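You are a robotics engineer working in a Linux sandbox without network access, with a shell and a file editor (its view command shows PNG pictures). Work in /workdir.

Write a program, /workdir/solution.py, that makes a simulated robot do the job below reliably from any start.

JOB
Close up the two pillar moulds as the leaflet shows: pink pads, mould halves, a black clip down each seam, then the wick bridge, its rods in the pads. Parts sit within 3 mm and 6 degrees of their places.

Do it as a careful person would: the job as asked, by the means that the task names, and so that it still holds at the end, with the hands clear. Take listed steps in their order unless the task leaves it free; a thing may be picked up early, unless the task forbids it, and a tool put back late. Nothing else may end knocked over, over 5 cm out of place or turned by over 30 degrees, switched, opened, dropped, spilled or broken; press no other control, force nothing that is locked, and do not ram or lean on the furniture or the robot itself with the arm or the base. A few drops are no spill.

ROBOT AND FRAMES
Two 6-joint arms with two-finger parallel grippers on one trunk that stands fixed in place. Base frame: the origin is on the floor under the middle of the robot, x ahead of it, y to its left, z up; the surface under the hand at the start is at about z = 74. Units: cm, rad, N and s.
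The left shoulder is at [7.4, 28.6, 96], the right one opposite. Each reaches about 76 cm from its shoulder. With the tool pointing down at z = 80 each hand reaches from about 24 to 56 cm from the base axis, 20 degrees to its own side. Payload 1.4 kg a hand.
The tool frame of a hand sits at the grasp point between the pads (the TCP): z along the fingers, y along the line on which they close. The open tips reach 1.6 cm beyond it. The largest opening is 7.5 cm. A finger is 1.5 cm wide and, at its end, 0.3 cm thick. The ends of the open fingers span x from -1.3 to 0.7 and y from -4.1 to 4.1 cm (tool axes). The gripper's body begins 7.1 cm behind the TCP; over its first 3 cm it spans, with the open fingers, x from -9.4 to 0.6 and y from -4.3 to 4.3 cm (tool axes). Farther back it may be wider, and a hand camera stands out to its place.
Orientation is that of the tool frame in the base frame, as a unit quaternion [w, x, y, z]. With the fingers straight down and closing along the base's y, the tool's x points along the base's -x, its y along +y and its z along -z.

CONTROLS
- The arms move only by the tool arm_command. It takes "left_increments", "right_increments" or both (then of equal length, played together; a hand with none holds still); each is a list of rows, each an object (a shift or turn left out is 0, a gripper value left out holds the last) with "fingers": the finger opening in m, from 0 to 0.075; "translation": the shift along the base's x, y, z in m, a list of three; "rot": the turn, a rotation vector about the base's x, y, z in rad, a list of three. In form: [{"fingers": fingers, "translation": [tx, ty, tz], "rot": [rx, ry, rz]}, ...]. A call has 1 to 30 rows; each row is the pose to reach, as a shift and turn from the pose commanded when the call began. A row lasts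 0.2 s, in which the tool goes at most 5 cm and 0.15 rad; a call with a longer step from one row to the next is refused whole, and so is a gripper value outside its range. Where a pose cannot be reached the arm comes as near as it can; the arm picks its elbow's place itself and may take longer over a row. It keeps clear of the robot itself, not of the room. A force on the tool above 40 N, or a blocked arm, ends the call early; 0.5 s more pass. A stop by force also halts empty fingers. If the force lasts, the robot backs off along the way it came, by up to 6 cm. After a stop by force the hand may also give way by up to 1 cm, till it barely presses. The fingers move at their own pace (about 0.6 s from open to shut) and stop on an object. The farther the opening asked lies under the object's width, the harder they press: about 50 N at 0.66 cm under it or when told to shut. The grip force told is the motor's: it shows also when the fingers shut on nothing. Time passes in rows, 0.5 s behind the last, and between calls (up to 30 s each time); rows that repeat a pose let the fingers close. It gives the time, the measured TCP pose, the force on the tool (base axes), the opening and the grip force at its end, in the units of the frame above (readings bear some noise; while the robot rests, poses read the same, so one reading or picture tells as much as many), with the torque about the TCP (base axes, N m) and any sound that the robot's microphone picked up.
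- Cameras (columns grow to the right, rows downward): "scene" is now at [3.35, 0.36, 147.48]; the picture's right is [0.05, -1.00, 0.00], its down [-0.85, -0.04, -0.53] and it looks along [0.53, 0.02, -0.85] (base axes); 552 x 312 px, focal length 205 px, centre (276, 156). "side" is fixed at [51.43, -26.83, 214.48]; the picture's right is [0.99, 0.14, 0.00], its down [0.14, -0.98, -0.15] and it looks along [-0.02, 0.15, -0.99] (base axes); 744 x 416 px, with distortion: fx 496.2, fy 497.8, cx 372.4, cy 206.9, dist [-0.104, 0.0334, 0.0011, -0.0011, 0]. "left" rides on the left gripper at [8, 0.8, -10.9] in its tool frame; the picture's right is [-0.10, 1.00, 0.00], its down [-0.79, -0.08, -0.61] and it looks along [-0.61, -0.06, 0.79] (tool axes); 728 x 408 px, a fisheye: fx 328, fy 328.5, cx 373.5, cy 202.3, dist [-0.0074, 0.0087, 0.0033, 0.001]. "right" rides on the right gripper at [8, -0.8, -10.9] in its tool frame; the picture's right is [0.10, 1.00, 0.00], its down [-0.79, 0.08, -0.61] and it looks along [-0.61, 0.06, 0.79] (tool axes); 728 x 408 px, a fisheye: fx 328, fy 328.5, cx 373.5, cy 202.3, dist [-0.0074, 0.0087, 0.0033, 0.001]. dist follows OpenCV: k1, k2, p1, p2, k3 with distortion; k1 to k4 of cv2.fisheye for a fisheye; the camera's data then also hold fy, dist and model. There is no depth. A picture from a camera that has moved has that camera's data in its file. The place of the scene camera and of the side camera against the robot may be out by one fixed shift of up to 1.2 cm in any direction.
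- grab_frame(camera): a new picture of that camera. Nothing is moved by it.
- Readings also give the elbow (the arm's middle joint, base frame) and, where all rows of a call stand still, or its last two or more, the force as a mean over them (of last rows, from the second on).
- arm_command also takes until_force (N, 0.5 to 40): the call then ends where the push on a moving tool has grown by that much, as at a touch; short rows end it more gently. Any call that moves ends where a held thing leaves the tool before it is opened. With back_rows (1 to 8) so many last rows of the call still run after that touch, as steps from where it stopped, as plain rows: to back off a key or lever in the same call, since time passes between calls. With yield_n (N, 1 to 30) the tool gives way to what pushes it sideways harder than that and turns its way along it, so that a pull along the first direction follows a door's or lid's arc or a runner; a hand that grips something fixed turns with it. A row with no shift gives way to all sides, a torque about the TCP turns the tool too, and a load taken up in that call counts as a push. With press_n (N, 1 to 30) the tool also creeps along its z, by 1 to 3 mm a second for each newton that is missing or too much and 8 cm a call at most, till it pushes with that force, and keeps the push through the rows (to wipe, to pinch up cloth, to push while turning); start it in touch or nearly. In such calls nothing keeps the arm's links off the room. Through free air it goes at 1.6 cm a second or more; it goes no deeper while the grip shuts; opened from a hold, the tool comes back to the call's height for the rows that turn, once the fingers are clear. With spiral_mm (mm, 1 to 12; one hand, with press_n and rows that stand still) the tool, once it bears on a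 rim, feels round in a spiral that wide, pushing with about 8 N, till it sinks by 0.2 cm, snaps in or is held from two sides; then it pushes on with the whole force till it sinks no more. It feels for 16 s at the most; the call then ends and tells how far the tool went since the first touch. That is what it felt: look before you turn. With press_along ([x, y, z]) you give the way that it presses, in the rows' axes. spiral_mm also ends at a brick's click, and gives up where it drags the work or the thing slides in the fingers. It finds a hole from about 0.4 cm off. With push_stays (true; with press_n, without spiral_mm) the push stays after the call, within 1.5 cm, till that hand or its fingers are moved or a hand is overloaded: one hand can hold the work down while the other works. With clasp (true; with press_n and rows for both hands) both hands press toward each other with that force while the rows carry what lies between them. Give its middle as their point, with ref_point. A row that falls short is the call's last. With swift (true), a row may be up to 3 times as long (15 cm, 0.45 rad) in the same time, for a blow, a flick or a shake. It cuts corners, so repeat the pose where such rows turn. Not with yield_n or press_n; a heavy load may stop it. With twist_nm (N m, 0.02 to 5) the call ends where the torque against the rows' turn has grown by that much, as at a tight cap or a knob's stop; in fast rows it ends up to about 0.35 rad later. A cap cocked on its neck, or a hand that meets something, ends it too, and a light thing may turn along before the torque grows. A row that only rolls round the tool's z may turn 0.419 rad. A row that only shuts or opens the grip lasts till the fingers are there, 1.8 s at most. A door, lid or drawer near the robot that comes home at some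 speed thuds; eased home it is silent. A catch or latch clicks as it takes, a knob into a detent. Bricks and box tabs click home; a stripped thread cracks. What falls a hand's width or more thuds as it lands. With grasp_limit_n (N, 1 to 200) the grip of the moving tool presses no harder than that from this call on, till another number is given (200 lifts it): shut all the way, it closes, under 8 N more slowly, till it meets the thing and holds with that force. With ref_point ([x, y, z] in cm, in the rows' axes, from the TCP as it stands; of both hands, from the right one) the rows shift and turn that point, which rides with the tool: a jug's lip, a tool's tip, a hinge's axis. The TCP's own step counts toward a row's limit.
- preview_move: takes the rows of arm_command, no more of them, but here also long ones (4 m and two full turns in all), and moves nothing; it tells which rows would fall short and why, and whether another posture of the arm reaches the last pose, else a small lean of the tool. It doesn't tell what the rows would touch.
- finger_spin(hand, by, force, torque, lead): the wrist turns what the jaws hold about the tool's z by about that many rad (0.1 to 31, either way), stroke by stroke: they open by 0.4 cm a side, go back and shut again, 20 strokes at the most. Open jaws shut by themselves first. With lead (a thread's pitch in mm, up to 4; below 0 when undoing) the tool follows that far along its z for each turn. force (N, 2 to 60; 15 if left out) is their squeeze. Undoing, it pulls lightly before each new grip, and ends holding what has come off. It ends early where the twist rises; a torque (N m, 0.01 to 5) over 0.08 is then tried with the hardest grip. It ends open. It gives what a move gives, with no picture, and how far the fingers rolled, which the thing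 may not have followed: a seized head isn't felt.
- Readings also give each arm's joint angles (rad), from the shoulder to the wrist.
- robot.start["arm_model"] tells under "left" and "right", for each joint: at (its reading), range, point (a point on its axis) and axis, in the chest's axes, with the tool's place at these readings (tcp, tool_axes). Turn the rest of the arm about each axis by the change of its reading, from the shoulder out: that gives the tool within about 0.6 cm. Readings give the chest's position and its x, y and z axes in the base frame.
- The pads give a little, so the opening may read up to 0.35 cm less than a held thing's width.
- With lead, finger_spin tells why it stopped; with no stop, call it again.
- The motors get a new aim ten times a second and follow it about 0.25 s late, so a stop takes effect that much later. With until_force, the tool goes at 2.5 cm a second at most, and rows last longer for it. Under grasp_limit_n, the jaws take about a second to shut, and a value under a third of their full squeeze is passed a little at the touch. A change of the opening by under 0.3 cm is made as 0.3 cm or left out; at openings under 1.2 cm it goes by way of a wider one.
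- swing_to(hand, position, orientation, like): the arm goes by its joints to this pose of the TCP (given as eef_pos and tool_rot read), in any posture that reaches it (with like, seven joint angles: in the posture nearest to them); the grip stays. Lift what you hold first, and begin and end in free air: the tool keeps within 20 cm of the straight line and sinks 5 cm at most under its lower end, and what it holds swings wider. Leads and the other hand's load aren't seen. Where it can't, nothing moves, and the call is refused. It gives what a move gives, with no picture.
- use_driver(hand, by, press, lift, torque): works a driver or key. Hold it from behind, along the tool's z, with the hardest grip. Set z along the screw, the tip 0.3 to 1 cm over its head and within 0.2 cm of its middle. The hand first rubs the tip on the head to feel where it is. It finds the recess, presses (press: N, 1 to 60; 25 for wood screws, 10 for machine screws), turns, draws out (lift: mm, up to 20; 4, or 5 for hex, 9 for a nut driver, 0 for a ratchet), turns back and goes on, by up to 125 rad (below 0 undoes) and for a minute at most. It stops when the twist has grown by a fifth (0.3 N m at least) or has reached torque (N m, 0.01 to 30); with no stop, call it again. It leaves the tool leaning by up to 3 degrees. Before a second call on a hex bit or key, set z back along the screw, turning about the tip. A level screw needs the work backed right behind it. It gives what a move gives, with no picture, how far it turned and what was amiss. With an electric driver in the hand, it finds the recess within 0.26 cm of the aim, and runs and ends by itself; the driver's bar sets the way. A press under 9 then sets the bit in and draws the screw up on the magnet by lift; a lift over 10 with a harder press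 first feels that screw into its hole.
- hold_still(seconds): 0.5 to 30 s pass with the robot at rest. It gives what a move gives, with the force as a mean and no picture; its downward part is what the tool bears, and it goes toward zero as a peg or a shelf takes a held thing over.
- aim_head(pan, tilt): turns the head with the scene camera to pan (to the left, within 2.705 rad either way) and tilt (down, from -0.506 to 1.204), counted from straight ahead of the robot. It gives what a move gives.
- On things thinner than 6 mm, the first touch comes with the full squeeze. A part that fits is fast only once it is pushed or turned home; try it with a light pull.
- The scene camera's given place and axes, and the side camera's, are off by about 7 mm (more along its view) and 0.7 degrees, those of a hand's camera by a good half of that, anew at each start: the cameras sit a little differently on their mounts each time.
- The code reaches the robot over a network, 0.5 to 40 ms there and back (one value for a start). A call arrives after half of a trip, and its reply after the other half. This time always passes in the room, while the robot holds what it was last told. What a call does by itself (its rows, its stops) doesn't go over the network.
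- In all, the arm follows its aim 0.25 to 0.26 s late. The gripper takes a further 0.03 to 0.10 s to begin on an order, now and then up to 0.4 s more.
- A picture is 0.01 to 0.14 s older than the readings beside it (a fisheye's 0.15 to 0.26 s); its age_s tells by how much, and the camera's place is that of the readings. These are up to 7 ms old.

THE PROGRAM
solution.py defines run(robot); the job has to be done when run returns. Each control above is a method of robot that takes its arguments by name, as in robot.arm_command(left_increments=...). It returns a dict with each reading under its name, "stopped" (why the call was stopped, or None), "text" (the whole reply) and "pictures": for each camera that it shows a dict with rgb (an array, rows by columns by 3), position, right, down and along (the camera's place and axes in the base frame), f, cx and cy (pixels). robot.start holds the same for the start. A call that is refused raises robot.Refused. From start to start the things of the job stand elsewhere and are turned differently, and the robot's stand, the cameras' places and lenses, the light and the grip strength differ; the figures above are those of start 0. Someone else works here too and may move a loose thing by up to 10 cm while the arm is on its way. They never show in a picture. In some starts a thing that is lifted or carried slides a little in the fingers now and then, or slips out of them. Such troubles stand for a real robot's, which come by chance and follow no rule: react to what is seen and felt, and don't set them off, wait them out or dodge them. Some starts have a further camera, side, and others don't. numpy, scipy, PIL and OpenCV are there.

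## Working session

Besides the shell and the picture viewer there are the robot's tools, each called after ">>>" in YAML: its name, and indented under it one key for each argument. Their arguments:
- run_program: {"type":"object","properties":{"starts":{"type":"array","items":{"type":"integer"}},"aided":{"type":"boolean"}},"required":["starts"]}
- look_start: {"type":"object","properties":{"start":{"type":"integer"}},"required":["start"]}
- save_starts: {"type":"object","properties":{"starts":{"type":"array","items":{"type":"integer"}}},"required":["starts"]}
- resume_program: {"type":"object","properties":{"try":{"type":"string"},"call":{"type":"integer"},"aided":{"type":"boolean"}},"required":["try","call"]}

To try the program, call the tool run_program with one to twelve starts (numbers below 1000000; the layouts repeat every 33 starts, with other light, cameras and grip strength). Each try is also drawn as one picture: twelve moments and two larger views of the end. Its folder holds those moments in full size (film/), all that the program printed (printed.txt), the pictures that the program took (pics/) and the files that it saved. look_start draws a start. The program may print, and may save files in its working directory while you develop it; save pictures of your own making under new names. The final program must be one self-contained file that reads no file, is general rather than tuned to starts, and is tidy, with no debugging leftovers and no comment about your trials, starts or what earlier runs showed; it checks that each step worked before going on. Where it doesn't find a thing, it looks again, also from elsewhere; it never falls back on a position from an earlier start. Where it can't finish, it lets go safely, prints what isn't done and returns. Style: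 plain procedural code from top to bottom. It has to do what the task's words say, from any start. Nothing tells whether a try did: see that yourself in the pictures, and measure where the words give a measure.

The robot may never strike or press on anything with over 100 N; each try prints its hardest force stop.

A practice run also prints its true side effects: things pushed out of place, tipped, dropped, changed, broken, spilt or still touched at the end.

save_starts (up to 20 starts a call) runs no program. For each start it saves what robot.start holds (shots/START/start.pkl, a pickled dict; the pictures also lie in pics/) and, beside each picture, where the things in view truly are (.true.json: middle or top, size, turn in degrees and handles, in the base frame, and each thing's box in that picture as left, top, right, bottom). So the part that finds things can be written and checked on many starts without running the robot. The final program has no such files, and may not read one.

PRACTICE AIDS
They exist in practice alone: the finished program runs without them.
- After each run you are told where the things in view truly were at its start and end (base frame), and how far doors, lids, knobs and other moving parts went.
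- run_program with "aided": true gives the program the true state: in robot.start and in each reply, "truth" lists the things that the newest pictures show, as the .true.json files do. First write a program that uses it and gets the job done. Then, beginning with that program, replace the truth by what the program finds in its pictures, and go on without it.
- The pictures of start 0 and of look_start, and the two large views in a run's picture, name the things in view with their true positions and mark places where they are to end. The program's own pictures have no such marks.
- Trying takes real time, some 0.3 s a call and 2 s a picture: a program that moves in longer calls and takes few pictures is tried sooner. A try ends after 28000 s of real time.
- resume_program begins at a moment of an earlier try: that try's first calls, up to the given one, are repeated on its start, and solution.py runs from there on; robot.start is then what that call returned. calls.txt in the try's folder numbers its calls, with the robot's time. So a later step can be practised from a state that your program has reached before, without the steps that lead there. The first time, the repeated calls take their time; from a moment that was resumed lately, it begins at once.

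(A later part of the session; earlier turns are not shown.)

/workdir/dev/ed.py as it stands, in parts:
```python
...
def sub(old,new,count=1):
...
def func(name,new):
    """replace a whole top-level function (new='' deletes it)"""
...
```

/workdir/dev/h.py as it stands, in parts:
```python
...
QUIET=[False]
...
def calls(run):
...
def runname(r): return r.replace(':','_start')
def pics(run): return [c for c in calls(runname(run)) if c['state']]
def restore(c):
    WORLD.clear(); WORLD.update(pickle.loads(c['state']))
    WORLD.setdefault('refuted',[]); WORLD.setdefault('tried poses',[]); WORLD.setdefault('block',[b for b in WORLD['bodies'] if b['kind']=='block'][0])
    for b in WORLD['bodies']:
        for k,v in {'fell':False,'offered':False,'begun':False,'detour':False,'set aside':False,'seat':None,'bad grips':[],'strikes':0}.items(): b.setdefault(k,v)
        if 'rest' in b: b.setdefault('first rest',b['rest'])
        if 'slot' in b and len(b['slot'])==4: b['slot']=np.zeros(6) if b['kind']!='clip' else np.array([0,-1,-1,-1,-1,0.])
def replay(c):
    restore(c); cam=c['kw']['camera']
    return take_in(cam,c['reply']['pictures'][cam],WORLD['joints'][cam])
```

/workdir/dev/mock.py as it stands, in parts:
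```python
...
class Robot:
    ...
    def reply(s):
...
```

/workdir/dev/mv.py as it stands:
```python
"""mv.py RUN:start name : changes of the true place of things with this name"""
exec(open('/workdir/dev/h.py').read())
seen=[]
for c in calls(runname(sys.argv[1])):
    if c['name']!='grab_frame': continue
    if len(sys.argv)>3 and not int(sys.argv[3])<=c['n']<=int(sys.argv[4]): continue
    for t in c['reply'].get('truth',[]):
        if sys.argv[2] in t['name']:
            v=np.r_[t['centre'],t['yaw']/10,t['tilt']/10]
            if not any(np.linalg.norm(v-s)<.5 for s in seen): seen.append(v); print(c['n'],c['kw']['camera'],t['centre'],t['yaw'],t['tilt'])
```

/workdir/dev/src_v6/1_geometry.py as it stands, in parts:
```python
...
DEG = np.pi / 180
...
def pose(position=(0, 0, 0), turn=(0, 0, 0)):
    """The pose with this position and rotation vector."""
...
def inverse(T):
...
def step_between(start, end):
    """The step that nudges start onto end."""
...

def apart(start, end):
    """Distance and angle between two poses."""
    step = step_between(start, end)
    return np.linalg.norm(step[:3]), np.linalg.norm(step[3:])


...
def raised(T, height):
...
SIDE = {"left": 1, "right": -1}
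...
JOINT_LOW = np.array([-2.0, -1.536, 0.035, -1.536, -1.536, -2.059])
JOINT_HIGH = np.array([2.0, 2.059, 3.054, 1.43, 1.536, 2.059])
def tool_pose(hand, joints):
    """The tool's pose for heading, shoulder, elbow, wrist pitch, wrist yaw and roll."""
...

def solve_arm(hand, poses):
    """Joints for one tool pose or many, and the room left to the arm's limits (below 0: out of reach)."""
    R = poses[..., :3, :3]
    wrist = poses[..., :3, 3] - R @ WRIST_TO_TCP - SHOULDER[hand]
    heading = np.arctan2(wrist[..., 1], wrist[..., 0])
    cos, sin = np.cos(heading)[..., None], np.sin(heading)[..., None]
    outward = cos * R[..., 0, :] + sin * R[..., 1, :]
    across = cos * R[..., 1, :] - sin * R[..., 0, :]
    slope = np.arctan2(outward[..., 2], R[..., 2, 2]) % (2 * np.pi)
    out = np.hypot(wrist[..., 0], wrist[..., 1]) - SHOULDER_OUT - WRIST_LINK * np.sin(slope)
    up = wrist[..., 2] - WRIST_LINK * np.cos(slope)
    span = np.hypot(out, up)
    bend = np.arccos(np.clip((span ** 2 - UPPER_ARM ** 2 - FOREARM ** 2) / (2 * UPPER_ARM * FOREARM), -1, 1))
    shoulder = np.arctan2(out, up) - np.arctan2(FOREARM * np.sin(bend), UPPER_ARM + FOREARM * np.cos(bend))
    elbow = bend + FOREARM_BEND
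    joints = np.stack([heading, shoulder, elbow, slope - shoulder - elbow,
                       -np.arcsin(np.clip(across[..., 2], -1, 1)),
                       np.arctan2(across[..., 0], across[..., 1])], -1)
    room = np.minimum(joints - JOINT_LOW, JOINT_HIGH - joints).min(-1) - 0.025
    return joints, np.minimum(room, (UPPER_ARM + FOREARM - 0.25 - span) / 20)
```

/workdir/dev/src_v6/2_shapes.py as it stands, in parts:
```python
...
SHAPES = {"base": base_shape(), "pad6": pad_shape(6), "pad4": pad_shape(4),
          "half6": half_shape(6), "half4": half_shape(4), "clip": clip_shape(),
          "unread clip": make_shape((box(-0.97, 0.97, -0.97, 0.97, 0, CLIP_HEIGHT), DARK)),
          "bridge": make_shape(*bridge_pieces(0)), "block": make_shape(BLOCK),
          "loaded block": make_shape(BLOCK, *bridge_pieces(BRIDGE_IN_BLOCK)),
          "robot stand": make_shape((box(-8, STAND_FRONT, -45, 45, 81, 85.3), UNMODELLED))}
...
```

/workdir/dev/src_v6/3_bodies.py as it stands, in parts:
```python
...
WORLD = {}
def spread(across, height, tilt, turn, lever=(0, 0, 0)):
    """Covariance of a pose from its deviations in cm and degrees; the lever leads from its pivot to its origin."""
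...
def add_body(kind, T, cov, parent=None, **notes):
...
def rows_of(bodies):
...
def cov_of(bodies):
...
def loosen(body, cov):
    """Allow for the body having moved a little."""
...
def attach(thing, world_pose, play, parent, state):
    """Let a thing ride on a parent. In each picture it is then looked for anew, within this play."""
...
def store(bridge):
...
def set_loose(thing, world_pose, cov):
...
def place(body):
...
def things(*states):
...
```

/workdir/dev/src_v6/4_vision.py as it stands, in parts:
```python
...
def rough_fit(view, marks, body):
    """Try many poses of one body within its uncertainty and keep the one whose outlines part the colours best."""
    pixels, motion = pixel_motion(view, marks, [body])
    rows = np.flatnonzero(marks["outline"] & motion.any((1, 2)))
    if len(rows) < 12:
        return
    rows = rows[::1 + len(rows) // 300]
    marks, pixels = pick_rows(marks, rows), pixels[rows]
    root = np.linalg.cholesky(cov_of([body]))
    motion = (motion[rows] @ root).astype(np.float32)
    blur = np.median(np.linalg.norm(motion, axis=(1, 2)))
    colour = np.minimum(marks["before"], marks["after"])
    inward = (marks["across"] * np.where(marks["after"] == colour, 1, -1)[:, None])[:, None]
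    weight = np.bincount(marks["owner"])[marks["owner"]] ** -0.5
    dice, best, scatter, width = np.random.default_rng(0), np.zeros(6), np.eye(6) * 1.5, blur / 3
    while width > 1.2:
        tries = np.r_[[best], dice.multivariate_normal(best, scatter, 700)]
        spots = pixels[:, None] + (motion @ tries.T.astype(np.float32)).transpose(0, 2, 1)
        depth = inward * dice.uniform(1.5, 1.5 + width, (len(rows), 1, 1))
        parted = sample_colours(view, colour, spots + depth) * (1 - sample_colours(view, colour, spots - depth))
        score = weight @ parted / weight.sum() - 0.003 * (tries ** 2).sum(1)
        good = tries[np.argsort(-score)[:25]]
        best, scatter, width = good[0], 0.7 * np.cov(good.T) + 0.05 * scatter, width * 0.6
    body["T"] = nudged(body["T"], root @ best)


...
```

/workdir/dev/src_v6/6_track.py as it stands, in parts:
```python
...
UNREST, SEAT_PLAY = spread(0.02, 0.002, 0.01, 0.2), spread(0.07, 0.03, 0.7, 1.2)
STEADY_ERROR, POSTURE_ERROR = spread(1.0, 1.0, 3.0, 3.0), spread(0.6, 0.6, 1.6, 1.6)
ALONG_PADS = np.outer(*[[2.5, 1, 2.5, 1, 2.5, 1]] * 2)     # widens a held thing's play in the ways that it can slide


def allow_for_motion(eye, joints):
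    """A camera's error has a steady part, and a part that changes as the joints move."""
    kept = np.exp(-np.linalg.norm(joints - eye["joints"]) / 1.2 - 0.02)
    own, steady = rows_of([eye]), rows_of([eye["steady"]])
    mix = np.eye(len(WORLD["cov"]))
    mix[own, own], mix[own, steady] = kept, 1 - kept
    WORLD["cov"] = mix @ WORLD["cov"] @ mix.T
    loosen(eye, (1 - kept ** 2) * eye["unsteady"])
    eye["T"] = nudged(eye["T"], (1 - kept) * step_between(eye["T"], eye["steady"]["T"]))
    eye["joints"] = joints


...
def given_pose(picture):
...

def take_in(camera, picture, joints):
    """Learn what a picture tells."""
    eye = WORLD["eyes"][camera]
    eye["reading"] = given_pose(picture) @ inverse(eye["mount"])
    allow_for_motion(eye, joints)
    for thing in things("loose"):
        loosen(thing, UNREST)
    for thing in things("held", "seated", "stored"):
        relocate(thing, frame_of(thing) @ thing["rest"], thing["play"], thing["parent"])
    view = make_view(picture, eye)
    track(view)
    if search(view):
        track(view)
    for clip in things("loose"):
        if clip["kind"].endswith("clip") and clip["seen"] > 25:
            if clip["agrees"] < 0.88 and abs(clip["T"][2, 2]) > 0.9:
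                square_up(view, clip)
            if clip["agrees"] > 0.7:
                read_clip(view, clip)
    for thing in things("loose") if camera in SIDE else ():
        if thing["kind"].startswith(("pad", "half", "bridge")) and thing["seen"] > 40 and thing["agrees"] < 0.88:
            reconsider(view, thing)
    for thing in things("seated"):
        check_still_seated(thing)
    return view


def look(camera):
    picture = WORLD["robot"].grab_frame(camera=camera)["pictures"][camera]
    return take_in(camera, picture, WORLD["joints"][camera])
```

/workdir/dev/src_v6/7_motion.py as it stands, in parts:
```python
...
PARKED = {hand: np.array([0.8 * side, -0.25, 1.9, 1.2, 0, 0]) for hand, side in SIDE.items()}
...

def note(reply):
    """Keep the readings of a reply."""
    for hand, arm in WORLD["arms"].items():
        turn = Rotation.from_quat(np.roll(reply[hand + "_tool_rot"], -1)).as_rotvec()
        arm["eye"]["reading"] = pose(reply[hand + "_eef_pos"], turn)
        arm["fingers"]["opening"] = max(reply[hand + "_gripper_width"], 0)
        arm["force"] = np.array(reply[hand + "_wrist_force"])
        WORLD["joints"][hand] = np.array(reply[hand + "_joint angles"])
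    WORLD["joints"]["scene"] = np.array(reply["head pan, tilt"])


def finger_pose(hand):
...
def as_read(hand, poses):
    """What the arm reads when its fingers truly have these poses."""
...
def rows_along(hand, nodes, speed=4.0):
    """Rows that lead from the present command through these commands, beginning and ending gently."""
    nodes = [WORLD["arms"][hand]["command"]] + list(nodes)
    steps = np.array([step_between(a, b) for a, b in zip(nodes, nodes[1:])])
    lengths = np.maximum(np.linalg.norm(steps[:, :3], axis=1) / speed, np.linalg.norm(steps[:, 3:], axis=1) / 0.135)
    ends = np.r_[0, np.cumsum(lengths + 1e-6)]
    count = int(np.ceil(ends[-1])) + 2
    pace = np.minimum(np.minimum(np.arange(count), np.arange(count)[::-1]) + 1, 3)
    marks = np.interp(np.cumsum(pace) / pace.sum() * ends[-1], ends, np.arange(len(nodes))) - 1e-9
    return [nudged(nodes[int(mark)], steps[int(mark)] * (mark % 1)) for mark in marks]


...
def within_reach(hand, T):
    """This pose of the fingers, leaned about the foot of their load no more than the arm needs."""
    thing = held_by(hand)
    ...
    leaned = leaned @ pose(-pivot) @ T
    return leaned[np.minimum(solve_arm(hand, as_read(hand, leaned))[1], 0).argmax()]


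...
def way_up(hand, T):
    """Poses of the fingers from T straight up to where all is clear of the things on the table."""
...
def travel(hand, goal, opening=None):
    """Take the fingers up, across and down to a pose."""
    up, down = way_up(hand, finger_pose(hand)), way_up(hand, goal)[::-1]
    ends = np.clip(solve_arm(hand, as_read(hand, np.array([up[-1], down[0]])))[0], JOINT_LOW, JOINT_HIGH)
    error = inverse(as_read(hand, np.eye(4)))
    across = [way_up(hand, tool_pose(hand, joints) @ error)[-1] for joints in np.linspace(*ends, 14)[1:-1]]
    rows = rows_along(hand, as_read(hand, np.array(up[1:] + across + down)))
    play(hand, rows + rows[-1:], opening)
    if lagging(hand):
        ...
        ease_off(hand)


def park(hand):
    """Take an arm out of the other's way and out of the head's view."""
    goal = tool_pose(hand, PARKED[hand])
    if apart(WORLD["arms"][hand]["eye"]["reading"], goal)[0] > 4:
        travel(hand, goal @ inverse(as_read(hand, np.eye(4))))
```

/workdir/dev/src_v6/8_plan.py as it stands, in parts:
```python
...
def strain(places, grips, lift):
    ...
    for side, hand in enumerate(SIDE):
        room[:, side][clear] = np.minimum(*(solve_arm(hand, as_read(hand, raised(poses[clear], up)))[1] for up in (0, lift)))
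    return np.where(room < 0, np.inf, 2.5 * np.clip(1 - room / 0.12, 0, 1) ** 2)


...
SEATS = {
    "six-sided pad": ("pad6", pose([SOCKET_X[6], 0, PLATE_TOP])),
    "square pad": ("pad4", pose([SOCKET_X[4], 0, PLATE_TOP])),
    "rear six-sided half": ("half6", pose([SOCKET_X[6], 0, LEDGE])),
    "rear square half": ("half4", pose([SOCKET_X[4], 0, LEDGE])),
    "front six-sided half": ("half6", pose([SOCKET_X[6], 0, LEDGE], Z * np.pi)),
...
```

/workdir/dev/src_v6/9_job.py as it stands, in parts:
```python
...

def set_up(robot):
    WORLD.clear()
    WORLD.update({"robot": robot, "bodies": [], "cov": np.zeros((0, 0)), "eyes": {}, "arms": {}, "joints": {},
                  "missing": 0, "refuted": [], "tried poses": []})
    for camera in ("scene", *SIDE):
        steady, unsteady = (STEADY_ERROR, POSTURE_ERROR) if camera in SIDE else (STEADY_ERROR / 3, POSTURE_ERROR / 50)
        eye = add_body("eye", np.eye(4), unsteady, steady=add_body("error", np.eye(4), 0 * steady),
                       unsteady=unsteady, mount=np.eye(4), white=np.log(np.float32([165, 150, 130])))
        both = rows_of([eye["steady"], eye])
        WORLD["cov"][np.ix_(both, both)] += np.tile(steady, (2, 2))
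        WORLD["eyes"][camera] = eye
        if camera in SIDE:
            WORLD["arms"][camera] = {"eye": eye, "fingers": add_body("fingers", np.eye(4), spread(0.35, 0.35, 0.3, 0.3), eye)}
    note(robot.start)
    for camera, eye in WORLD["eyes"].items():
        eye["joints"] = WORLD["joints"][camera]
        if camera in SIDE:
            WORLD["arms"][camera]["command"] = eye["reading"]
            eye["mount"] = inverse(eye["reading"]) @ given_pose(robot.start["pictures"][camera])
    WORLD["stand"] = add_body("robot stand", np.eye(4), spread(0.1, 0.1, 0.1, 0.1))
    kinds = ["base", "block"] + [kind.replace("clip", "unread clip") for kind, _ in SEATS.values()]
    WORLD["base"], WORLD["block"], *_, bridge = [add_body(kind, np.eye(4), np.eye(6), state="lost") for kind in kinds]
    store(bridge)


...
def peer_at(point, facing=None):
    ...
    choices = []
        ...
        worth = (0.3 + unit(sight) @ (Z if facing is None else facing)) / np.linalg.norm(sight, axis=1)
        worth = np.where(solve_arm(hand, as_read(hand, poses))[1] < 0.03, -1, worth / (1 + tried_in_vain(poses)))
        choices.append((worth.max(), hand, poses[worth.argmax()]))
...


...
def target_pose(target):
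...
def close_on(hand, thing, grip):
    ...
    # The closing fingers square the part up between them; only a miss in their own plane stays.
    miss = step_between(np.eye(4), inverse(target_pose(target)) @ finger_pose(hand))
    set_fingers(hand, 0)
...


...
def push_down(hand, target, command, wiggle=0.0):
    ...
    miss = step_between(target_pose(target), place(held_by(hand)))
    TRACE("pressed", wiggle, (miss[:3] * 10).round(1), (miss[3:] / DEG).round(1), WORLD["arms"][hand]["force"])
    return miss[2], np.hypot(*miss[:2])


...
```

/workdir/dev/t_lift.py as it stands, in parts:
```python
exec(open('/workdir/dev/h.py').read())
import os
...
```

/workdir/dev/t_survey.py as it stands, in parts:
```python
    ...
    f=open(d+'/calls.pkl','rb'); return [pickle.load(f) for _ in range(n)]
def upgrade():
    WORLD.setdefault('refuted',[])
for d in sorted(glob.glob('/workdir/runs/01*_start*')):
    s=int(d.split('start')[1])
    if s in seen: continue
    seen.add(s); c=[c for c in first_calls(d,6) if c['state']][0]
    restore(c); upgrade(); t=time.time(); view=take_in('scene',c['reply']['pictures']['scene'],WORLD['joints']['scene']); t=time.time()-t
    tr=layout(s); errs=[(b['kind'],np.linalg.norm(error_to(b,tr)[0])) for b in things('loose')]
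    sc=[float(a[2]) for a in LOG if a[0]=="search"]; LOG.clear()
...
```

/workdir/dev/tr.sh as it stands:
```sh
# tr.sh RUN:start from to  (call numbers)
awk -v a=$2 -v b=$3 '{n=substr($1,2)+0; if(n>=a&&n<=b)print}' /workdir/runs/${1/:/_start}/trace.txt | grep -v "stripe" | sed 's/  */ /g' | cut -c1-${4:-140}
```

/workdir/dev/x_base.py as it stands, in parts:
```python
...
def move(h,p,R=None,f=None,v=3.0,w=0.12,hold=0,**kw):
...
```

```bash
cd /workdir/dev; cat > e1.py <<'EOF'
from ed import *
sub('''def apart(start, end):''','''def as_step(T):
    return step_between(np.eye(4), T)


def apart(start, end):''')
sub('''def solve_arm(hand, poses):
    """Joints for one tool pose or many, and the room left to the arm's limits (below 0: out of reach)."""''',
'''def joint_effects(hand, joints):
    """How the tool moves, in its own axes, when each joint turns."""
    back = inverse(tool_pose(hand, joints))
    return np.column_stack([as_step(back @ tool_pose(hand, joints + 1e-4 * turn)) * 1e4 for turn in np.eye(6)])


def solve_arm(hand, poses, offsets=0.0):
    """Joints for one tool pose or many, and the room left to the arm's limits (below 0: out of reach)."""''')
sub('''np.arctan2(across[..., 0], across[..., 1])], -1)
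''','''np.arctan2(across[..., 0], across[..., 1])], -1) - offsets
''')
sub('''STEADY_ERROR, POSTURE_ERROR = spread(1.0, 1.0, 3.0, 3.0), spread(0.6, 0.6, 1.6, 1.6)
''','''# A camera's error has a steady part, a part due to offsets in the joints' readings, and a rest that changes as they move.
HAND_ERRORS = spread(0.7, 0.7, 1, 1), spread(0.6 * DEG, 0.6 * DEG, 2.5, 2.5), spread(0.35, 0.35, 0.9, 0.9)
HEAD_ERRORS = spread(0.6, 0.6, 1.7, 1.7), np.eye(6), spread(0.08, 0.08, 0.23, 0.23)
''')
func('allow_for_motion','''
def allow_for_motion(eye, joints, effects, unrest=0.0):
    """Carry a camera's error over to these joints, whose offsets have these effects on it."""
    kept = np.exp(-np.linalg.norm(joints - eye["joints"]) / 0.6 - unrest)
    causes = [eye, eye["steady"], eye["offsets"]]
    blend = np.c_[kept * np.eye(6), (1 - kept) * np.eye(6), effects - kept * eye["effects"]]
    mix = np.eye(len(WORLD["cov"]))
    mix[np.ix_(rows_of([eye]), rows_of(causes))] = blend
    WORLD["cov"] = mix @ WORLD["cov"] @ mix.T
    loosen(eye, (1 - kept ** 2) * eye["unsteady"])
    error = blend @ np.concatenate([as_step(cause["T"]) for cause in causes])
    eye.update(T=pose(error[:3], error[3:]), joints=joints, effects=effects)
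''')
sub('''def take_in(camera, picture, joints):''','''def take_in(camera, picture):''')
sub('''    allow_for_motion(eye, joints)
    for thing in things("loose"):''','''    allow_for_motion(eye, eye["joints"], eye["effects"], 0.05)
    for thing in things("loose"):''')
func('look','''
def look(camera):
    return take_in(camera, WORLD["robot"].grab_frame(camera=camera)["pictures"][camera])
''')
func('note','''
def note(reply):
    """Keep the readings of a reply."""
    for hand, arm in WORLD["arms"].items():
        turn = Rotation.from_quat(np.roll(reply[hand + "_tool_rot"], -1)).as_rotvec()
        arm["eye"]["reading"] = pose(reply[hand + "_eef_pos"], turn)
        arm["fingers"]["opening"] = max(reply[hand + "_gripper_width"], 0)
        joints = solve_arm(hand, arm["eye"]["reading"])[0]
        allow_for_motion(arm["eye"], joints, joint_effects(hand, joints))
    allow_for_motion(WORLD["eyes"]["scene"], np.array(reply["head pan, tilt"]), np.zeros((6, 6)))
''')
sub(''', WORLD["arms"][hand]["force"])''',')')
func('as_read','''
def arm_errors(hand):
    """The offsets of an arm's joints, and the fingers' pose against the tool's pose once these are allowed for."""
    eye = WORLD["eyes"][hand]
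    offsets = as_step(eye["offsets"]["T"])
    return offsets, inverse(tool_pose(hand, eye["joints"] + offsets)) @ finger_pose(hand)


def joints_for(hand, poses):
    """The joints' readings at which the fingers truly have these poses, and the room left to the arm's limits."""
    offsets, rest = arm_errors(hand)
    return solve_arm(hand, poses @ inverse(rest), offsets)


def fingers_at(hand, joints):
    offsets, rest = arm_errors(hand)
    return tool_pose(hand, joints + offsets) @ rest
''')
sub('solve_arm(hand, as_read(hand, leaned))','joints_for(hand, leaned)')
sub('solve_arm(hand, as_read(hand, raised(poses[clear], up)))','joints_for(hand, raised(poses[clear], up))')
sub('solve_arm(hand, as_read(hand, poses))','joints_for(hand, poses)')
sub('''    ends = np.clip(solve_arm(hand, as_read(hand, np.array([up[-1], down[0]])))[0], JOINT_LOW, JOINT_HIGH)
    error = inverse(as_read(hand, np.eye(4)))
    across = [way_up(hand, tool_pose(hand, joints) @ error)[-1] for joints in np.linspace(*ends, 14)[1:-1]]
    rows = rows_along(hand, as_read(hand, np.array(up[1:] + across + down)))
''','''    ends = np.clip(joints_for(hand, np.array([up[-1], down[0]]))[0], JOINT_LOW, JOINT_HIGH)
    across = [way_up(hand, fingers_at(hand, joints))[-1] for joints in np.linspace(*ends, 14)[1:-1]]
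    way = joints_for(hand, np.array(up[1:] + across + down))[0]
    rows = rows_along(hand, [tool_pose(hand, joints) for joints in way])
''')
func('park','''
def park(hand):
    """Take an arm out of the other's way and out of the head's view."""
    goal = fingers_at(hand, PARKED[hand])
    if apart(finger_pose(hand), goal)[0] > 4:
        travel(hand, goal)
''')
func('set_up','''
def set_up(robot):
    WORLD.clear()
    WORLD.update({"robot": robot, "bodies": [], "cov": np.zeros((0, 0)), "eyes": {}, "arms": {},
                  "missing": 0, "refuted": [], "tried poses": []})
    for camera in ("scene", *SIDE):
        steady, offsets, unsteady = HAND_ERRORS if camera in SIDE else HEAD_ERRORS
        WORLD["eyes"][camera] = add_body(
            "eye", np.eye(4), unsteady, unsteady=unsteady, joints=np.inf, effects=0.0, mount=np.eye(4),
            steady=add_body("error", np.eye(4), steady), offsets=add_body("error", np.eye(4), offsets),
            white=np.log(np.float32([165, 150, 130])))
    for hand in SIDE:
        eye = WORLD["eyes"][hand]
        WORLD["arms"][hand] = {"eye": eye, "fingers": add_body("fingers", np.eye(4), spread(0.35, 0.35, 0.3, 0.3), eye)}
    note(robot.start)
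    for hand, arm in WORLD["arms"].items():
        arm["command"] = arm["eye"]["reading"]
        arm["eye"]["mount"] = inverse(arm["command"]) @ given_pose(robot.start["pictures"][hand])
    WORLD["stand"] = add_body("robot stand", np.eye(4), spread(0.1, 0.1, 0.1, 0.1))
    kinds = ["base", "block"] + [kind.replace("clip", "unread clip") for kind, _ in SEATS.values()]
    WORLD["base"], WORLD["block"], *_, bridge = [add_body(kind, np.eye(4), np.eye(6), state="lost") for kind in kinds]
    store(bridge)
''')
sub('root = np.linalg.cholesky(cov_of([body]))','root = np.linalg.cholesky(cov_of([body]) + body.get("unsteady", 0))')
sub('step_between(np.eye(4), inverse(target_pose(target)) @ finger_pose(hand))','as_step(inverse(target_pose(target)) @ finger_pose(hand))')
EOF
python e1.py; grep -n 'as_read\|WORLD\["joints"\]\|step_between(np.eye(4)' src/*.py *.py | grep -v '^e1'; cat src/5_search.py; cat mall.sh
```

```text
src/1_geometry.py:60:    return step_between(np.eye(4), T)
eye.py:7:    print(i,cam,(step_between(np.eye(4),e['T'])*K).round(1),'sd',(np.sqrt(np.diag(cov_of([e])))*K).round(1),' '.join(f"{b['kind'][-5:]}{b['seen']}/{b['agrees']:.1f}" for b in solids() if b['seen']>3 and b['kind']!='fingers')[:110])
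t_eye1.py:4:    T=tool_pose(h,q); return np.array([step_between(np.eye(4),inverse(T)@tool_pose(h,q+d*1e-4))/1e-4 for d in np.eye(6)]).T
t_eye1.py:13:    E=np.array([step_between(np.eye(4),a['T']) for a in S]); Q=[solve_arm(h,a['rd'])[0] for a in S]; J=np.array([jac(h,q) for q in Q]); I=np.tile(np.eye(6),(len(S),1,1))
# ---------------------------------------------------------------- searching a picture for things

GROUND = np.stack(np.meshgrid(np.arange(20.0, 100), np.arange(-80.0, 80), [TABLE], indexing="ij"), -1)[:, :, 0]
CLEAR_MATCH = 0.77


def table_region(view, covered):
    """Which points of GROUND the head's picture shows as table, the covered pixels counting as such."""
    bare = view["bare"] | cv2.dilate(np.uint8(covered), np.ones((5, 5)))
    pixels = project(view, GROUND)
    table = sample(cv2.medianBlur(bare, 5), pixels, cv2.INTER_NEAREST) * in_picture(view, pixels, 0)
    _, labels, stats, _ = cv2.connectedComponentsWithStats(cv2.morphologyEx(table, cv2.MORPH_OPEN, np.ones((5, 5))))
    return labels == 1 + np.argmax(np.r_[stats[1:, 4], 0])


def in_work_area(point):
    return 13 < point[0] < 85 and abs(point[1]) < 75


def level_under(point):
    """The height of what a thing at this point would rest on: the base's plate, the block or the table."""
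    for body in things("loose"):
        level = {"base": PLATE_TOP, "block": BLOCK_TOP}.get(body["kind"])
        if level and (abs(apply(inverse(place(body)), point)) < shape_of(body)["half size"])[:2].all():
            return TABLE + level
    return TABLE


def expected_colours(view):
    """For each pixel, the colour of the known body that it should show."""
    grid = np.stack(np.meshgrid(*(np.arange(1.5, count, 4) for count in view["size"])), -1)
    colour = cast(view, rays_of(view, grid).reshape(-1, 3))[1].reshape(grid.shape[:2])
    colour = np.where(in_picture(view, grid, 0), colour, UNMODELLED).astype(np.uint8)
    return cv2.erode(cv2.resize(colour, tuple(view["size"]), interpolation=cv2.INTER_NEAREST), np.ones((5, 5)))


def silhouette(view, shape, T, centre, scale):
    """A small picture of the shape's colour numbers round this pixel."""
    quads = apply(inverse(camera_of(view)) @ T, shape["quads"])
    shown = ((face_normals(quads) * quads[:, 0]).sum(1) < 0) & (shape["colours"] != UNMODELLED)
    corners = np.round(((lens(view, quads[shown]) - centre) * scale + 32) * 16).astype(np.int32)
    canvas = np.full((65, 65), BACKGROUND, np.uint8)
    for quad, colour in zip(corners, shape["colours"][shown]):
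        cv2.fillConvexPoly(canvas, quad, int(colour), shift=4)
    return canvas


def resting_at(view, kind, turned, pixel, level):
    """The pose in which a thing, so turned, rests on this level with its middle at this pixel."""
    T = on_support(kind, turned, level)
    middle = apply(T, SHAPES[kind]["middle"])
    return pose(on_level(view, pixel, middle[2]) - middle) @ T


def likely_poses(view, kind, evidence, patch, stances, level):
    """The poses whose silhouettes best cover a patch (left, top, width, height, area), with how well they do."""
    shape, centre = SHAPES[kind], patch[:2] + patch[2:4] / 2
    scale = 26 / shape["radius"] / pixels_per_cm(view, on_level(view, centre, level + shape["middle"][2]))
    half = (patch[2:4] * scale / 2).astype(int) + 38
    grid = centre + np.stack(np.meshgrid(*(np.arange(-count, count + 1) for count in half)), -1) / scale
    crops = {colour: sample(image, grid) * in_picture(view, grid, 0) for colour, image in evidence.items()}
    poses = []
    for stance, period in stances:
        circle = []
        for yaw in np.arange(0, period, 7.5):
            turned = pose(turn=Z * yaw * DEG) @ stance
            canvas = silhouette(view, shape, resting_at(view, kind, turned, centre, level), centre, scale)
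            cover = sum(cv2.matchTemplate(crop, (canvas == colour).astype(np.float32), cv2.TM_CCORR)
                        for colour, crop in crops.items())
            _, best, _, corner = cv2.minMaxLoc(cover)
            circle.append((best / scale / np.sqrt(patch[4] * (canvas != BACKGROUND).sum() + 1.0),
                           resting_at(view, kind, turned, grid[corner[1] + 32, corner[0] + 32], level)))
        poses += [entry for i, entry in enumerate(circle)
                  if entry[0] >= max(0.15, circle[i - 1][0], circle[(i + 1) % len(circle)][0])]
    return sorted(poses, key=lambda entry: -entry[0])[:2 + len(stances)]


def unhidden(view, points, slack):
    """Which of these points the picture should show, if what lies this close before them doesn't count."""
    points = apply(inverse(camera_of(view)), points)
    return in_picture(view, lens(view, points)) & (cast(view, unit(points))[0] > np.linalg.norm(points, axis=1) - slack)


def share_in_view(view, thing):
    return unhidden(view, apply(place(thing), shape_of(thing)["corners"]), 2 * shape_of(thing)["radius"]).mean()


def share_on_table(view, body):
    """How much of a body's outline that should stand against the table does so."""
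    marks = visible_marks(view, [body])
    outward = 1.0 * (marks["after"] == BACKGROUND) - (marks["before"] == BACKGROUND)
    pixels = project(view, mark_points(marks)) + 3.5 * outward[:, None] * marks["across"]
    return sample(view["bare"], pixels[None, outward != 0]).mean() if abs(outward).sum() > 11 else 0.6


def match_of(body):
    return body["agrees"] * body["seen"] / (body["seen"] + 3) + 0.15 * body["creases"]


def try_pose(view, body, T, cov):
    """Fit one body alone, beginning at this pose. Returns how well it then matches the picture, and its pose."""
    body["T"] = T
    for reaches in ((8, 5, 3), (3, 2)):
        marks = visible_marks(view, [rider for rider in WORLD["bodies"] if rides_on(rider, body)])
        fine_fit(view, marks, [body], [T], cov, reaches)
    grade(view, marks, [body])
    return match_of(body), body["T"]


def credit(view, body, score):
    """A match's score, less if it is half hidden, not on the table, or where a like thing proved not to be."""
    middle, backdrop = middle_of(body), share_on_table(view, body)
    score *= min(1, share_in_view(view, body) + 0.4) * in_work_area(middle)
    score = score * backdrop + 0.25 if view["eye"] is WORLD["eyes"]["scene"] else score * min(1, backdrop + 0.65)
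    refuted = sum(kind == body["kind"] and np.linalg.norm(spot - middle) < 2.5 for kind, spot in WORLD["refuted"])
    return score - 0.04 * min(refuted, 3), body["T"]


def holders_of(body):
    """The poses in which the block or the base would hold a part that has dropped into them."""
    seats = [place(WORLD["base"]) @ SEATS[name][1] for name in open_seats()[:1] if body["kind"].endswith(SEATS[name][0])]
    poses = [seat for seat in seats if body["fell"] and np.hypot(*(seat - place(body))[:2, 3]) < 3]
    return poses + [in_block()] * (body["kind"] == "bridge")


def best_match(view, body, expected):
    """The best score and pose for a lost body: where it last was, in a holder, or on a patch that nothing else explains."""
    kind = "loaded block" if body["kind"] == "block" and things("stored") else body["kind"]
    shape, last, evidence, starts = SHAPES[kind], body["T"], {}, [(0.5, body["T"])]
    stances = STANCES[kind][kind == "bridge":None if body["fell"] or kind == "bridge" else 1]
    starts += [(0.8, T) for T in holders_of(body)]
    for colour in set(shape["colours"]) - {UNMODELLED}:
        fits = view["colours"][colour]
        evidence[colour] = fits * ((expected != colour) & (expected != UNMODELLED)) - 0.6 * (1 - fits) * (expected == BACKGROUND)
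    patches = cv2.connectedComponentsWithStats((evidence[shape["colours"][0]] > 0.1).astype(np.uint8))[2][1:]
    for patch in patches[patches[:, 4] > 10]:
        spot = on_level(view, patch[:2] + patch[2:4] / 2, TABLE + min(shape["middle"][2], 3))
        radius, level = shape["radius"] * pixels_per_cm(view, spot), level_under(spot)
        sized = 0.1 < patch[4] / radius ** 2 < 8 and patch[2:4].max() > 0.7 * radius
        if sized and in_work_area(spot) and (body["fell"] or level == TABLE):
            starts += likely_poses(view, kind, evidence, patch, stances, level)
    body["state"], matches = "loose", []
    for cover, T in starts:
        fit, _ = try_pose(view, body, T, spread(0.5, 0.03, 0.1, 6))
        matches.append(credit(view, body, 0.65 * fit + 0.35 * min(cover, 1)))
    body.update(state="lost", T=last)
    return max(matches, key=lambda match: match[0])


def search(view):
    """Find as many of the lost things as this picture shows clearly."""
    found, hopeless = [], set()
    while True:
        wanted = {body["kind"]: body for body in things("lost") if body["kind"] not in hopeless}
        if not wanted:
            return found
        first = next(iter(wanted))
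        rivals = [body for kind, body in wanted.items() if kind == first or kind[:3] == first[:3] == "pad"]
        expected = expected_colours(view)
        (score, T), body = max(((best_match(view, body, expected), body) for body in rivals), key=lambda pair: pair[0][0])
        TRACE("search", body["kind"], round(score, 2), T[:3, 3].round(1))
        if score < CLEAR_MATCH:
            hopeless.add(first)
        else:
            set_loose(body, T, spread(1.5, 0.03, 0.1, 8))
            body["slot"] = np.zeros(6)
            if body["kind"] == "bridge" and apart(T, in_block())[0] < 1:
                store(body)
            found.append(body)
cd /workdir; export OMP_NUM_THREADS=1
python dev/mock.py $(seq 0 16) > /tmp/m0.txt 2>&1 &
python dev/mock.py $(seq 17 32) > /tmp/m1.txt 2>&1; wait; cat /tmp/m0.txt /tmp/m1.txt | sed 's/no grip reaches it/NG/g' | cut -c1-330
```

```bash
cd /workdir/dev; export OMP_NUM_THREADS=1; cat > e2.py <<'EOF'
from ed import *
sub('''    lengths = np.maximum(np.linalg.norm(steps[:, :3], axis=1) / speed, np.linalg.norm(steps[:, 3:], axis=1) / 0.135)
''','''    elbow_way = 16 * abs(np.diff(solve_arm(hand, np.array(nodes))[0][:, 2]))
    ways = np.maximum(np.linalg.norm(steps[:, :3], axis=1), elbow_way)
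    lengths = np.maximum(ways / speed, np.linalg.norm(steps[:, 3:], axis=1) / 0.135)
''')
EOF
python e2.py
python - <<'EOF'
s=open('/workdir/dev/h.py').read()
s=s.replace("return take_in(cam,c['reply']['pictures'][cam],WORLD['joints'][cam])","return take_in(cam,c['reply']['pictures'][cam])")
s=s.replace("def replay(c):","""    upgrade()
def upgrade():
    for cam,e in WORLD['eyes'].items():
        if 'offsets' not in e:
            e['offsets']=add_body('error',np.eye(4),HAND_ERRORS[1])
            e['joints']=solve_arm(cam,e['reading'])[0] if cam in SIDE else e['joints']
            e['effects']=joint_effects(cam,e['joints']) if cam in SIDE else np.zeros((6,6))
def replay(c):""")
open('/workdir/dev/h.py','w').write(s)
EOF
cat > t_full.py <<'EOF'
"""full replay of the filter: t_full.py RUN:start [n]"""
exec(open('/workdir/dev/h.py').read())
QUIET[0]=True
C=calls(runname(sys.argv[1])); N=int(sys.argv[2]) if sys.argv[2:] else 999
P=[c for c in C if c['state']]; old=[pickle.loads(c['state']) for c in P]
class R: pass
R.start=dict(C[0]['reply']); R.start['pictures']={h:dict(position=np.zeros(3),right=X,down=Y,along=Z) for h in SIDE}
set_up(R)
for h in SIDE: WORLD['eyes'][h]['mount']=old[0]['eyes'][h]['mount']
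parts=lambda W:[b for b in W['bodies'] if b['kind'] in SHAPES]
K=np.repeat([1,1/DEG],3); i=-1; inn=[]; lastq={}
for c in C:
    if not c['state']: note(c['reply']); continue
    i+=1; cam=c['kw']['camera']
    if i>=min(N,len(P)-1): break
    for b,o,p in zip(parts(WORLD),parts(old[i]),parts(old[max(i-1,0)])):
        if o['state'] in('held','seated') and (b['state']!=o['state'] or not np.allclose(o['first rest'],b['first rest'])):
            par=WORLD['base'] if o['state']=='seated' else [WORLD['arms'][h]['fingers'] for h in SIDE if old[i]['arms'][h]['fingers'] is o['parent']][0]
            b['kind']=o['kind']; attach(b,place(par)@o['rest'],o['play'],par,o['state']); b['seat']=o['seat']
        if b['state']=='held' and o['state']!='held': set_loose(b,o['T'],spread(.6,.03,.1,4))
        b['offered']=o['offered']
    e=WORLD['eyes'][cam]; T=e['T']; sd=np.sqrt(np.diag(cov_of([e])))*K
    take_in(cam,c['reply']['pictures'][cam])
    if cam in SIDE:
        dq=np.linalg.norm(e['joints']-lastq.get(cam,9)); lastq[cam]=e['joints']
        a=step_between(T,e['T'])*K; b=step_between(old[i]['eyes'][cam]['T'],old[i+1]['eyes'][cam]['T'])*K
        g=lambda W:sum(b['seen']*b['agrees'] for b in parts(W) if b['state']!='lost')/(1+sum(b['seen'] for b in parts(W) if b['state']!='lost'))
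        inn.append(np.r_[dq,np.linalg.norm(a[:3]),np.linalg.norm(a[3:]),np.linalg.norm(b[:3]),np.linalg.norm(b[3:]),g(WORLD),g(old[i+1])])
        if '-v' in sys.argv and (dq>.5 or abs(inn[-1][5]-inn[-1][6])>.1): print(i,cam,inn[-1].round(2),sd.round(1))
inn=np.array(inn)
for m in (inn[:,0]<.5,(inn[:,0]>=.5)&(inn[:,0]<9)): print(sys.argv[1],m.sum(),'mean',inn[m].mean(0),'max',inn[m].max(0)[1:5],'worse',(inn[m,5]<inn[m,6]-.1).sum(),'better',(inn[m,5]>inn[m,6]+.1).sum())
for h in SIDE: print(h,as_step(WORLD['eyes'][h]['offsets']['T'])/DEG,as_step(WORLD['eyes'][h]['steady']['T'])*K)
EOF
(time python t_full.py 014:49 130 -v) 2>&1 | tail -50
```

```text
1 left [20.65  1.51  6.    1.45  5.87  0.79  0.79] [1.4 1.1 0.9 2.8 3.  2.9]
6 left [1.72 0.58 2.18 1.56 7.75 0.85 0.85] [0.8 0.7 0.5 1.6 1.6 1.2]
13 left [2.99 1.73 1.49 1.48 9.93 0.91 0.91] [0.6 0.5 0.4 1.2 1.2 1.1]
19 left [1.37 0.36 0.82 1.64 2.95 0.86 0.86] [0.5 0.4 0.4 1.1 1.1 1.1]
28 left [2.01 0.47 0.46 0.74 8.48 0.9  0.9 ] [0.4 0.5 0.4 1.  1.  1. ]
29 left [0.67 0.01 0.01 0.32 1.41 0.   0.  ] [0.4 0.5 0.4 0.9 0.9 1. ]
33 left [2.45 0.54 1.37 1.3  7.62 0.86 0.86] [0.4 0.4 0.4 1.  1.  1. ]
38 left [ 2.65  0.33  0.8   1.15 10.46  0.9   0.9 ] [0.4 0.4 0.4 1.  1.  1. ]
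43 left [2.25 0.26 0.94 0.4  8.94 0.85 0.85] [0.4 0.4 0.4 1.  1.  1. ]
47 left [1.83 0.45 0.5  0.56 4.35 0.92 0.92] [0.4 0.4 0.4 0.9 0.9 1. ]
53 left [1.45 0.26 0.48 1.5  4.78 0.84 0.82] [0.5 0.4 0.4 1.  1.  1. ]
54 left [1.37 0.4  0.84 1.55 2.51 0.71 0.67] [0.5 0.4 0.4 1.  1.  1. ]
55 right [21.12  0.88  2.26  0.39  1.78  0.97  0.97] [1.2 1.2 0.9 2.8 2.8 3.1]
56 right [1.5  0.8  1.   0.45 0.48 0.83 0.82] [0.6 0.5 0.5 1.2 1.2 1.2]
57 right [0.96 0.77 1.49 0.41 1.35 0.92 0.91] [0.5 0.4 0.4 1.1 1.  1.1]
58 left [1.16 0.39 0.4  0.94 3.89 0.96 0.95] [0.4 0.4 0.4 1.  1.  1. ]
59 left [0.75 0.25 0.99 1.18 1.83 0.81 0.78] [0.4 0.4 0.4 0.9 0.9 0.9]
60 left [1.05 0.71 0.42 1.16 1.59 0.89 0.88] [0.4 0.4 0.4 0.9 0.9 0.9]
61 left [1.34 0.22 0.25 0.98 2.12 0.83 0.84] [0.4 0.4 0.4 0.9 0.9 1. ]
63 left [1.21 1.25 2.96 1.01 5.25 0.89 0.89] [0.4 0.4 0.4 0.9 0.9 1. ]
014:49 40 mean [0.11 0.1  0.19 0.13 0.26 0.87 0.87] max [0.49 0.54 1.19 2.46] worse 0 better 0
014:49 18 mean [1.6  0.54 0.97 1.02 4.76 0.82 0.81] max [ 1.73  2.96  1.64 10.46] worse 0 better 0
left [-1.48 -0.25  0.37 -4.76 -1.31  2.29] [ 0.42 -0.08 -0.3  -0.11  0.22  0.37]
right [-0.72  0.25  0.15  1.41  0.53  0.69] [-0.12 -0.96  0.62 -0.38  0.39  0.26]

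real	0m24.193s
user	0m23.871s
sys	0m0.360s
```

```bash
cd /workdir/dev; export OMP_NUM_THREADS=1; sh tr.sh 014:1 520 560 150; python mv.py 014:1 "rod block" 520 570;  python mv.py 014:1 "wick bridge" 520 570
```

```text
[523 p220 t775] miss [-0.1 0.1 2.6] [-3. 3.6 -0.6] [0.4 0.4 0.3]
[525 p221 t778] miss [-0.1 0.1 2.6] [-1.5 0.2 -1.5] [-0.2 0. 0. ]
[527 p222 t781] miss [-0. 0. 0.] [0. 1. 0.3] [ 0.2 -0.4 -0.5]
[528 p222 t782] closed 1.52
[530 p223 t784] nearby block 10 loose 177 0.13 173 0.94 [1.25 0. ]
[530 p223 t784] JOB wick bridge
[530 p223 t784] plan bridge held left tilt 0 extra 0.0 cost 4.84 direct inf pick 0.0 seat 1.32 [ 29. -26.]
[532 p224 t791] slid bridge 0.65 0.75 15 [ 7.4 0.2 -0.6 -0.2 3. -0. ]
[532 p224 t791] JOB wick bridge
[532 p224 t791] plan bridge held right tilt 20 extra 0.4 cost 2.57 direct 2.57 pick 0.0 seat 1.25 None
[534 p225 t796] slid bridge 0.42 0.53 95 [12.7 -3.5 -4.3 1.5 6.2 1.6]
[537 p225 t801] SETBACK something has been moved
[537 p225 t801] JOB wick bridge
[537 p225 t801] plan bridge held right tilt 20 extra 0.4 cost 2.58 direct 2.58 pick 0.0 seat 1.29 None
[539 p226 t803] nearby block 10 loose 27 0.0 27 0.0 [0. 0.]
[539 p226 t803] slid bridge 0.47 0.57 183 [-15.4 1.3 14.5 -0.7 -10.8 -0.8]
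[542 p226 t808] SETBACK something has been moved
[542 p226 t808] JOB wick bridge
[542 p226 t808] plan bridge held right tilt 36 extra 0.3 cost 3.18 direct 3.18 pick 0.0 seat 0.15 None
[544 p227 t811] nearby block 10 loose 57 0.0 58 0.0 [0. 0.]
[544 p227 t811] slid bridge 0.39 0.55 76 [ 10.1 -1.2 -14.2 0.5 8.6 0.9]
[546 p228 t815] nearby block 10 loose 40 0.0 40 0.0 [0. 0.]
[546 p228 t815] miss [-0. -0.1 2.6] [ 2.6 -1. 4. ] [ 0.2 -0.5 -0.9]
[548 p229 t818] nearby block 10 loose 36 0.0 36 0.0 [0. 0.]
[548 p229 t818] miss [-0. -0. 0.] [-0.4 -0.6 -0.6] [0.2 0.2 0.1]
[549 p229 t821] closed 1.52
[556 p230 t834] nearby block 10 loose 53 0.0 53 0.0 [0. 0.]
[556 p230 t834] JOB wick bridge
[556 p230 t834] plan bridge held right tilt 0 extra 0.0 cost 1.15 direct 1.15 pick 0.0 seat 1.15 None
[557 p230 t838] lagging (np.float64(1.8142409615064445), np.float64(0.06752719903278304))
[559 p231 t839] nearby base 9 loose 145 0.0 116 0.04 [1.05 0.31]
[559 p231 t839] nearby block 10 loose 110 0.02 105 0.01 [0.79 0.2 ]
521 left [74.7, 11.9, 76.0] -37.0 0
530 left [73.3, 12.2, 76.1] -37.0 2
532 left [29.6, -24.4, 76.0] -119.0 0
556 right [28.5, -24.6, 78.9] -121.0 3
559 right [52.5, -22.0, 87.4] -136.0 13
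561 right [53.6, -21.3, 87.0] -135.0 11
565 right [56.0, -20.9, 86.8] -136.0 3
568 scene [22.5, -48.6, 90.9] 137.0 28
521 left [74.8, 12.1, 79.7] -37.0 3
530 left [73.6, 12.2, 80.4] -37.0 5
532 left [29.6, -24.6, 80.4] -120.0 4
556 right [28.6, -24.7, 83.4] -121.0 3
559 right [53.2, -21.6, 91.8] -136.0 10
561 right [54.0, -20.9, 91.5] -135.0 7
565 right [56.0, -20.6, 90.6] -136.0 4
568 scene [24.0, -49.9, 95.0] 137.0 25
```

```bash
cd /workdir/dev; export OMP_NUM_THREADS=1; cat t_lift.py; python t_lift.py 013 014 2>&1 | cut -c1-200
```

```text
exec(open('/workdir/dev/h.py').read())
import os
for run in sorted(os.listdir('/workdir/runs')):
    if run[:3] not in sys.argv[1:]: continue
    C=calls(run); prev=None
    def tr(c,n): return next((t for t in c['reply']['truth'] if t['name']==n),None)
    for k,c in enumerate(C):
        if not c['state'] or k<250: continue
        st=pickle.loads(c['state']); b=st['bodies'][-1]
        if b['kind']!='bridge': break
        if prev and prev[1]=='stored' and any(r.get('fingers')==0 for x in C[prev[0]:k] for v in x['kw'].values() if isinstance(v,list) for r in v[:1]) and C[prev[0]]['kw']['camera']!='scene' and not [x for x in st['bodies'] if x['state']=='held' and x is not b]:
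            p=C[prev[0]]; h=p['kw']['camera']; a0,a1,b0,b1=tr(p,'wick bridge'),tr(c,'wick bridge'),tr(p,'rod block'),tr(c,'rod block')
            cl,lf=C[prev[0]+1]['reply'],C[prev[0]+2]['reply']; s=''
            if b['state']=='held':
                g=inverse(b['rest']); q=apply(g,PINCH); sg=np.sign(g[0,0]); s=f"al{q[0]*sg:.0f} t{np.degrees(np.arcsin(-g[0,2]*sg)):.0f}"
            print(run[:3],run[9:],s,'tilt',a0 and a0['tilt'],a1 and a1['tilt'],'z0',a0 and a0['centre'][2],'br',a0 and a1 and np.subtract(a1['centre'],a0['centre']).round(1),'bl',b0 and b1 and np.subtract(b1['centre'],b0['centre']).round(1),'tcp',np.subtract(lf[h+'_eef_pos'],cl[h+'_eef_pos']).round(1),'F',lf[h+'_wrist_force'][2],(lf['stopped'] or '')[:17])
        prev=(k,b['state'])
013 1 al9 t52 tilt 2 2 z0 79.7 br [-0.4  0.1  2.3] bl [-0.4  0.2  0. ] tcp [-0.3  0.1  2.6] F -2.7 
013 12  tilt 2 2 z0 79.7 br [0. 0. 0.] bl [-0.1  0.   0. ] tcp [-0.1 -0.1  2.9] F 0.2 stopped in row 6 
013 12 al0 t4 tilt 2 2 z0 79.7 br [0.  0.  3.1] bl [0. 0. 0.] tcp [-0.   0.   3.2] F -0.6 
013 17 al6 t11 tilt 2 1 z0 79.7 br [-0.1 -0.1  3.2] bl [ 0.  -0.1  0. ] tcp [-0.1 -0.1  3.2] F -0.1 
013 20 al6 t12 tilt 2 2 z0 79.7 br [-0.2  0.   3.4] bl [-0.1  0.   0. ] tcp [-0.1 -0.   3.4] F -2.2 
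013 21 al-0 t12 tilt 2 1 z0 79.7 br [0. 0. 3.] bl [0. 0. 0.] tcp [0. 0. 3.] F -1.7 
013 22 al-0 t4 tilt 2 1 z0 79.7 br [-0.1  0.   3.4] bl [0. 0. 0.] tcp [-0.  -0.1  3.4] F -0.9 
013 23 al-0 t-1 tilt 2 2 z0 79.7 br [-0.1 -0.1  3.2] bl [0. 0. 0.] tcp [-0.  -0.1  3.2] F -1.9 
013 24 al-0 t4 tilt 2 1 z0 79.7 br [-0.1  0.   3.4] bl [0. 0. 0.] tcp [-0.  -0.1  3.3] F -0.6 
013 26 al0 t4 tilt 2 2 z0 79.7 br [-0.1  0.   3.4] bl [0. 0. 0.] tcp [-0.   0.   3.4] F -1.6 
013 28 al-0 t12 tilt 2 1 z0 79.7 br [0.  0.  3.8] bl [0. 0. 0.] tcp [ 0.  -0.   3.8] F -0.8 
013 29 al-0 t4 tilt 2 2 z0 79.7 br [-0.1  0.1  3.1] bl [0. 0. 0.] tcp [-0.  -0.   3.1] F -2.1 
013 30 al0 t8 tilt 2 1 z0 79.7 br [0.  0.  3.2] bl [0. 0. 0.] tcp [-0.  -0.   3.2] F -1.9 
014 1  tilt 2 3 z0 79.7 br [-0.4  0.2  0. ] bl None tcp [-0.2  0.   2.6] F -1.6 stopped in row 8 
014 1 al9 t52 tilt 3 5 z0 79.7 br [-1.2  0.1  0.7] bl [-1.4  0.3  0.1] tcp [-0.8  0.2  1.3] F -2.5 
014 22 al0 t3 tilt 2 2 z0 79.7 br [-0.1  0.   3.5] bl [0. 0. 0.] tcp [-0.1 -0.1  3.5] F -1.8 
014 36 al9 t20 tilt 2 1 z0 79.7 br [-0.3  0.   3.5] bl [-0.1  0.   0. ] tcp [-0.2  0.1  3.6] F -1.5 
014 37 al6 t36 tilt 2 2 z0 79.7 br [-0.1  0.   3.2] bl [-0.1  0.   0. ] tcp [-0.  -0.   3.3] F -1.5 
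014 40 al6 t36 tilt 2 2 z0 79.7 br [-0.2  0.   2.8] bl [-0.2  0.   0. ] tcp [-0.1 -0.   2.9] F -1.4 
014 43 al6 t12 tilt 2 2 z0 79.7 br [-0.2 -0.1  3.4] bl [0. 0. 0.] tcp [-0.1 -0.   3.4] F -1.0 
014 48 al0 t8 tilt 2 1 z0 79.7 br [-0.1  0.   3.3] bl [-0.1  0.   0. ] tcp [-0.1  0.   3.3] F -1.6 
014 58 al9 t20 tilt 2 2 z0 79.7 br [-0.1 -0.1  3.1] bl [-0.1 -0.1  0. ] tcp [0.  0.  3.2] F -1.9 
014 62 al-0 t4 tilt 2 1 z0 79.7 br [-0.1  0.   3.2] bl [0. 0. 0.] tcp [-0.   0.   3.2] F -2.5 
014 64 al6 t19 tilt 2 1 z0 79.7 br [-0.1  0.   3.3] bl [0. 0. 0.] tcp [-0.1 -0.1  3.3] F -2.1 
014 65 al6 t16 tilt 2 2 z0 79.7 br [-0.1  0.   3.2] bl [-0.1  0.   0. ] tcp [-0.  -0.1  3.2] F -1.9 
```

```bash
cd /workdir/dev; export OMP_NUM_THREADS=1; cat > t_blk.py <<'EOF'
exec(open('/workdir/dev/h.py').read())
import os
for run in sorted(os.listdir('/workdir/runs')):
    if run[:3] not in sys.argv[1:]: continue
    P=pics(run)
    for i in range(100,len(P)-1):
        st=pickle.loads(P[i]['state'])
        if st['bodies'][-1]['state']=='held':
            a=st['block']; b=pickle.loads(P[i+1]['state'])['block']; print(run[9:],a['seen'],round(a['agrees'],2),'>',b['seen'],round(b['agrees'],2),end=' | '); break
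EOF
python t_blk.py 013 014
```

```text
1 159 0.97 > 161 0.95 | 12 97 0.97 > 109 0.93 | 17 150 0.96 > 133 0.96 | 20 144 0.96 > 152 0.97 | 21 108 0.93 > 58 0.93 | 22 110 0.97 > 110 0.96 | 23 114 0.95 > 110 0.96 | 24 97 0.97 > 99 0.93 | 26 113 0.96 > 62 0.92 | 28 104 0.93 > 107 0.96 | 29 105 0.96 > 116 0.96 | 30 102 0.97 > 100 0.9 | 1 162 0.96 > 173 0.94 | 22 110 0.97 > 111 0.96 | 36 153 0.95 > 133 0.96 | 37 90 0.97 > 90 0.97 | 40 107 0.95 > 106 0.98 | 43 142 0.95 > 110 0.99 | 48 112 0.97 > 115 0.96 | 58 155 0.97 > 138 0.97 | 62 109 0.96 > 105 0.96 | 64 163 0.97 > 98 0.97 | 65 162 0.94 > 161 0.93 | 
```

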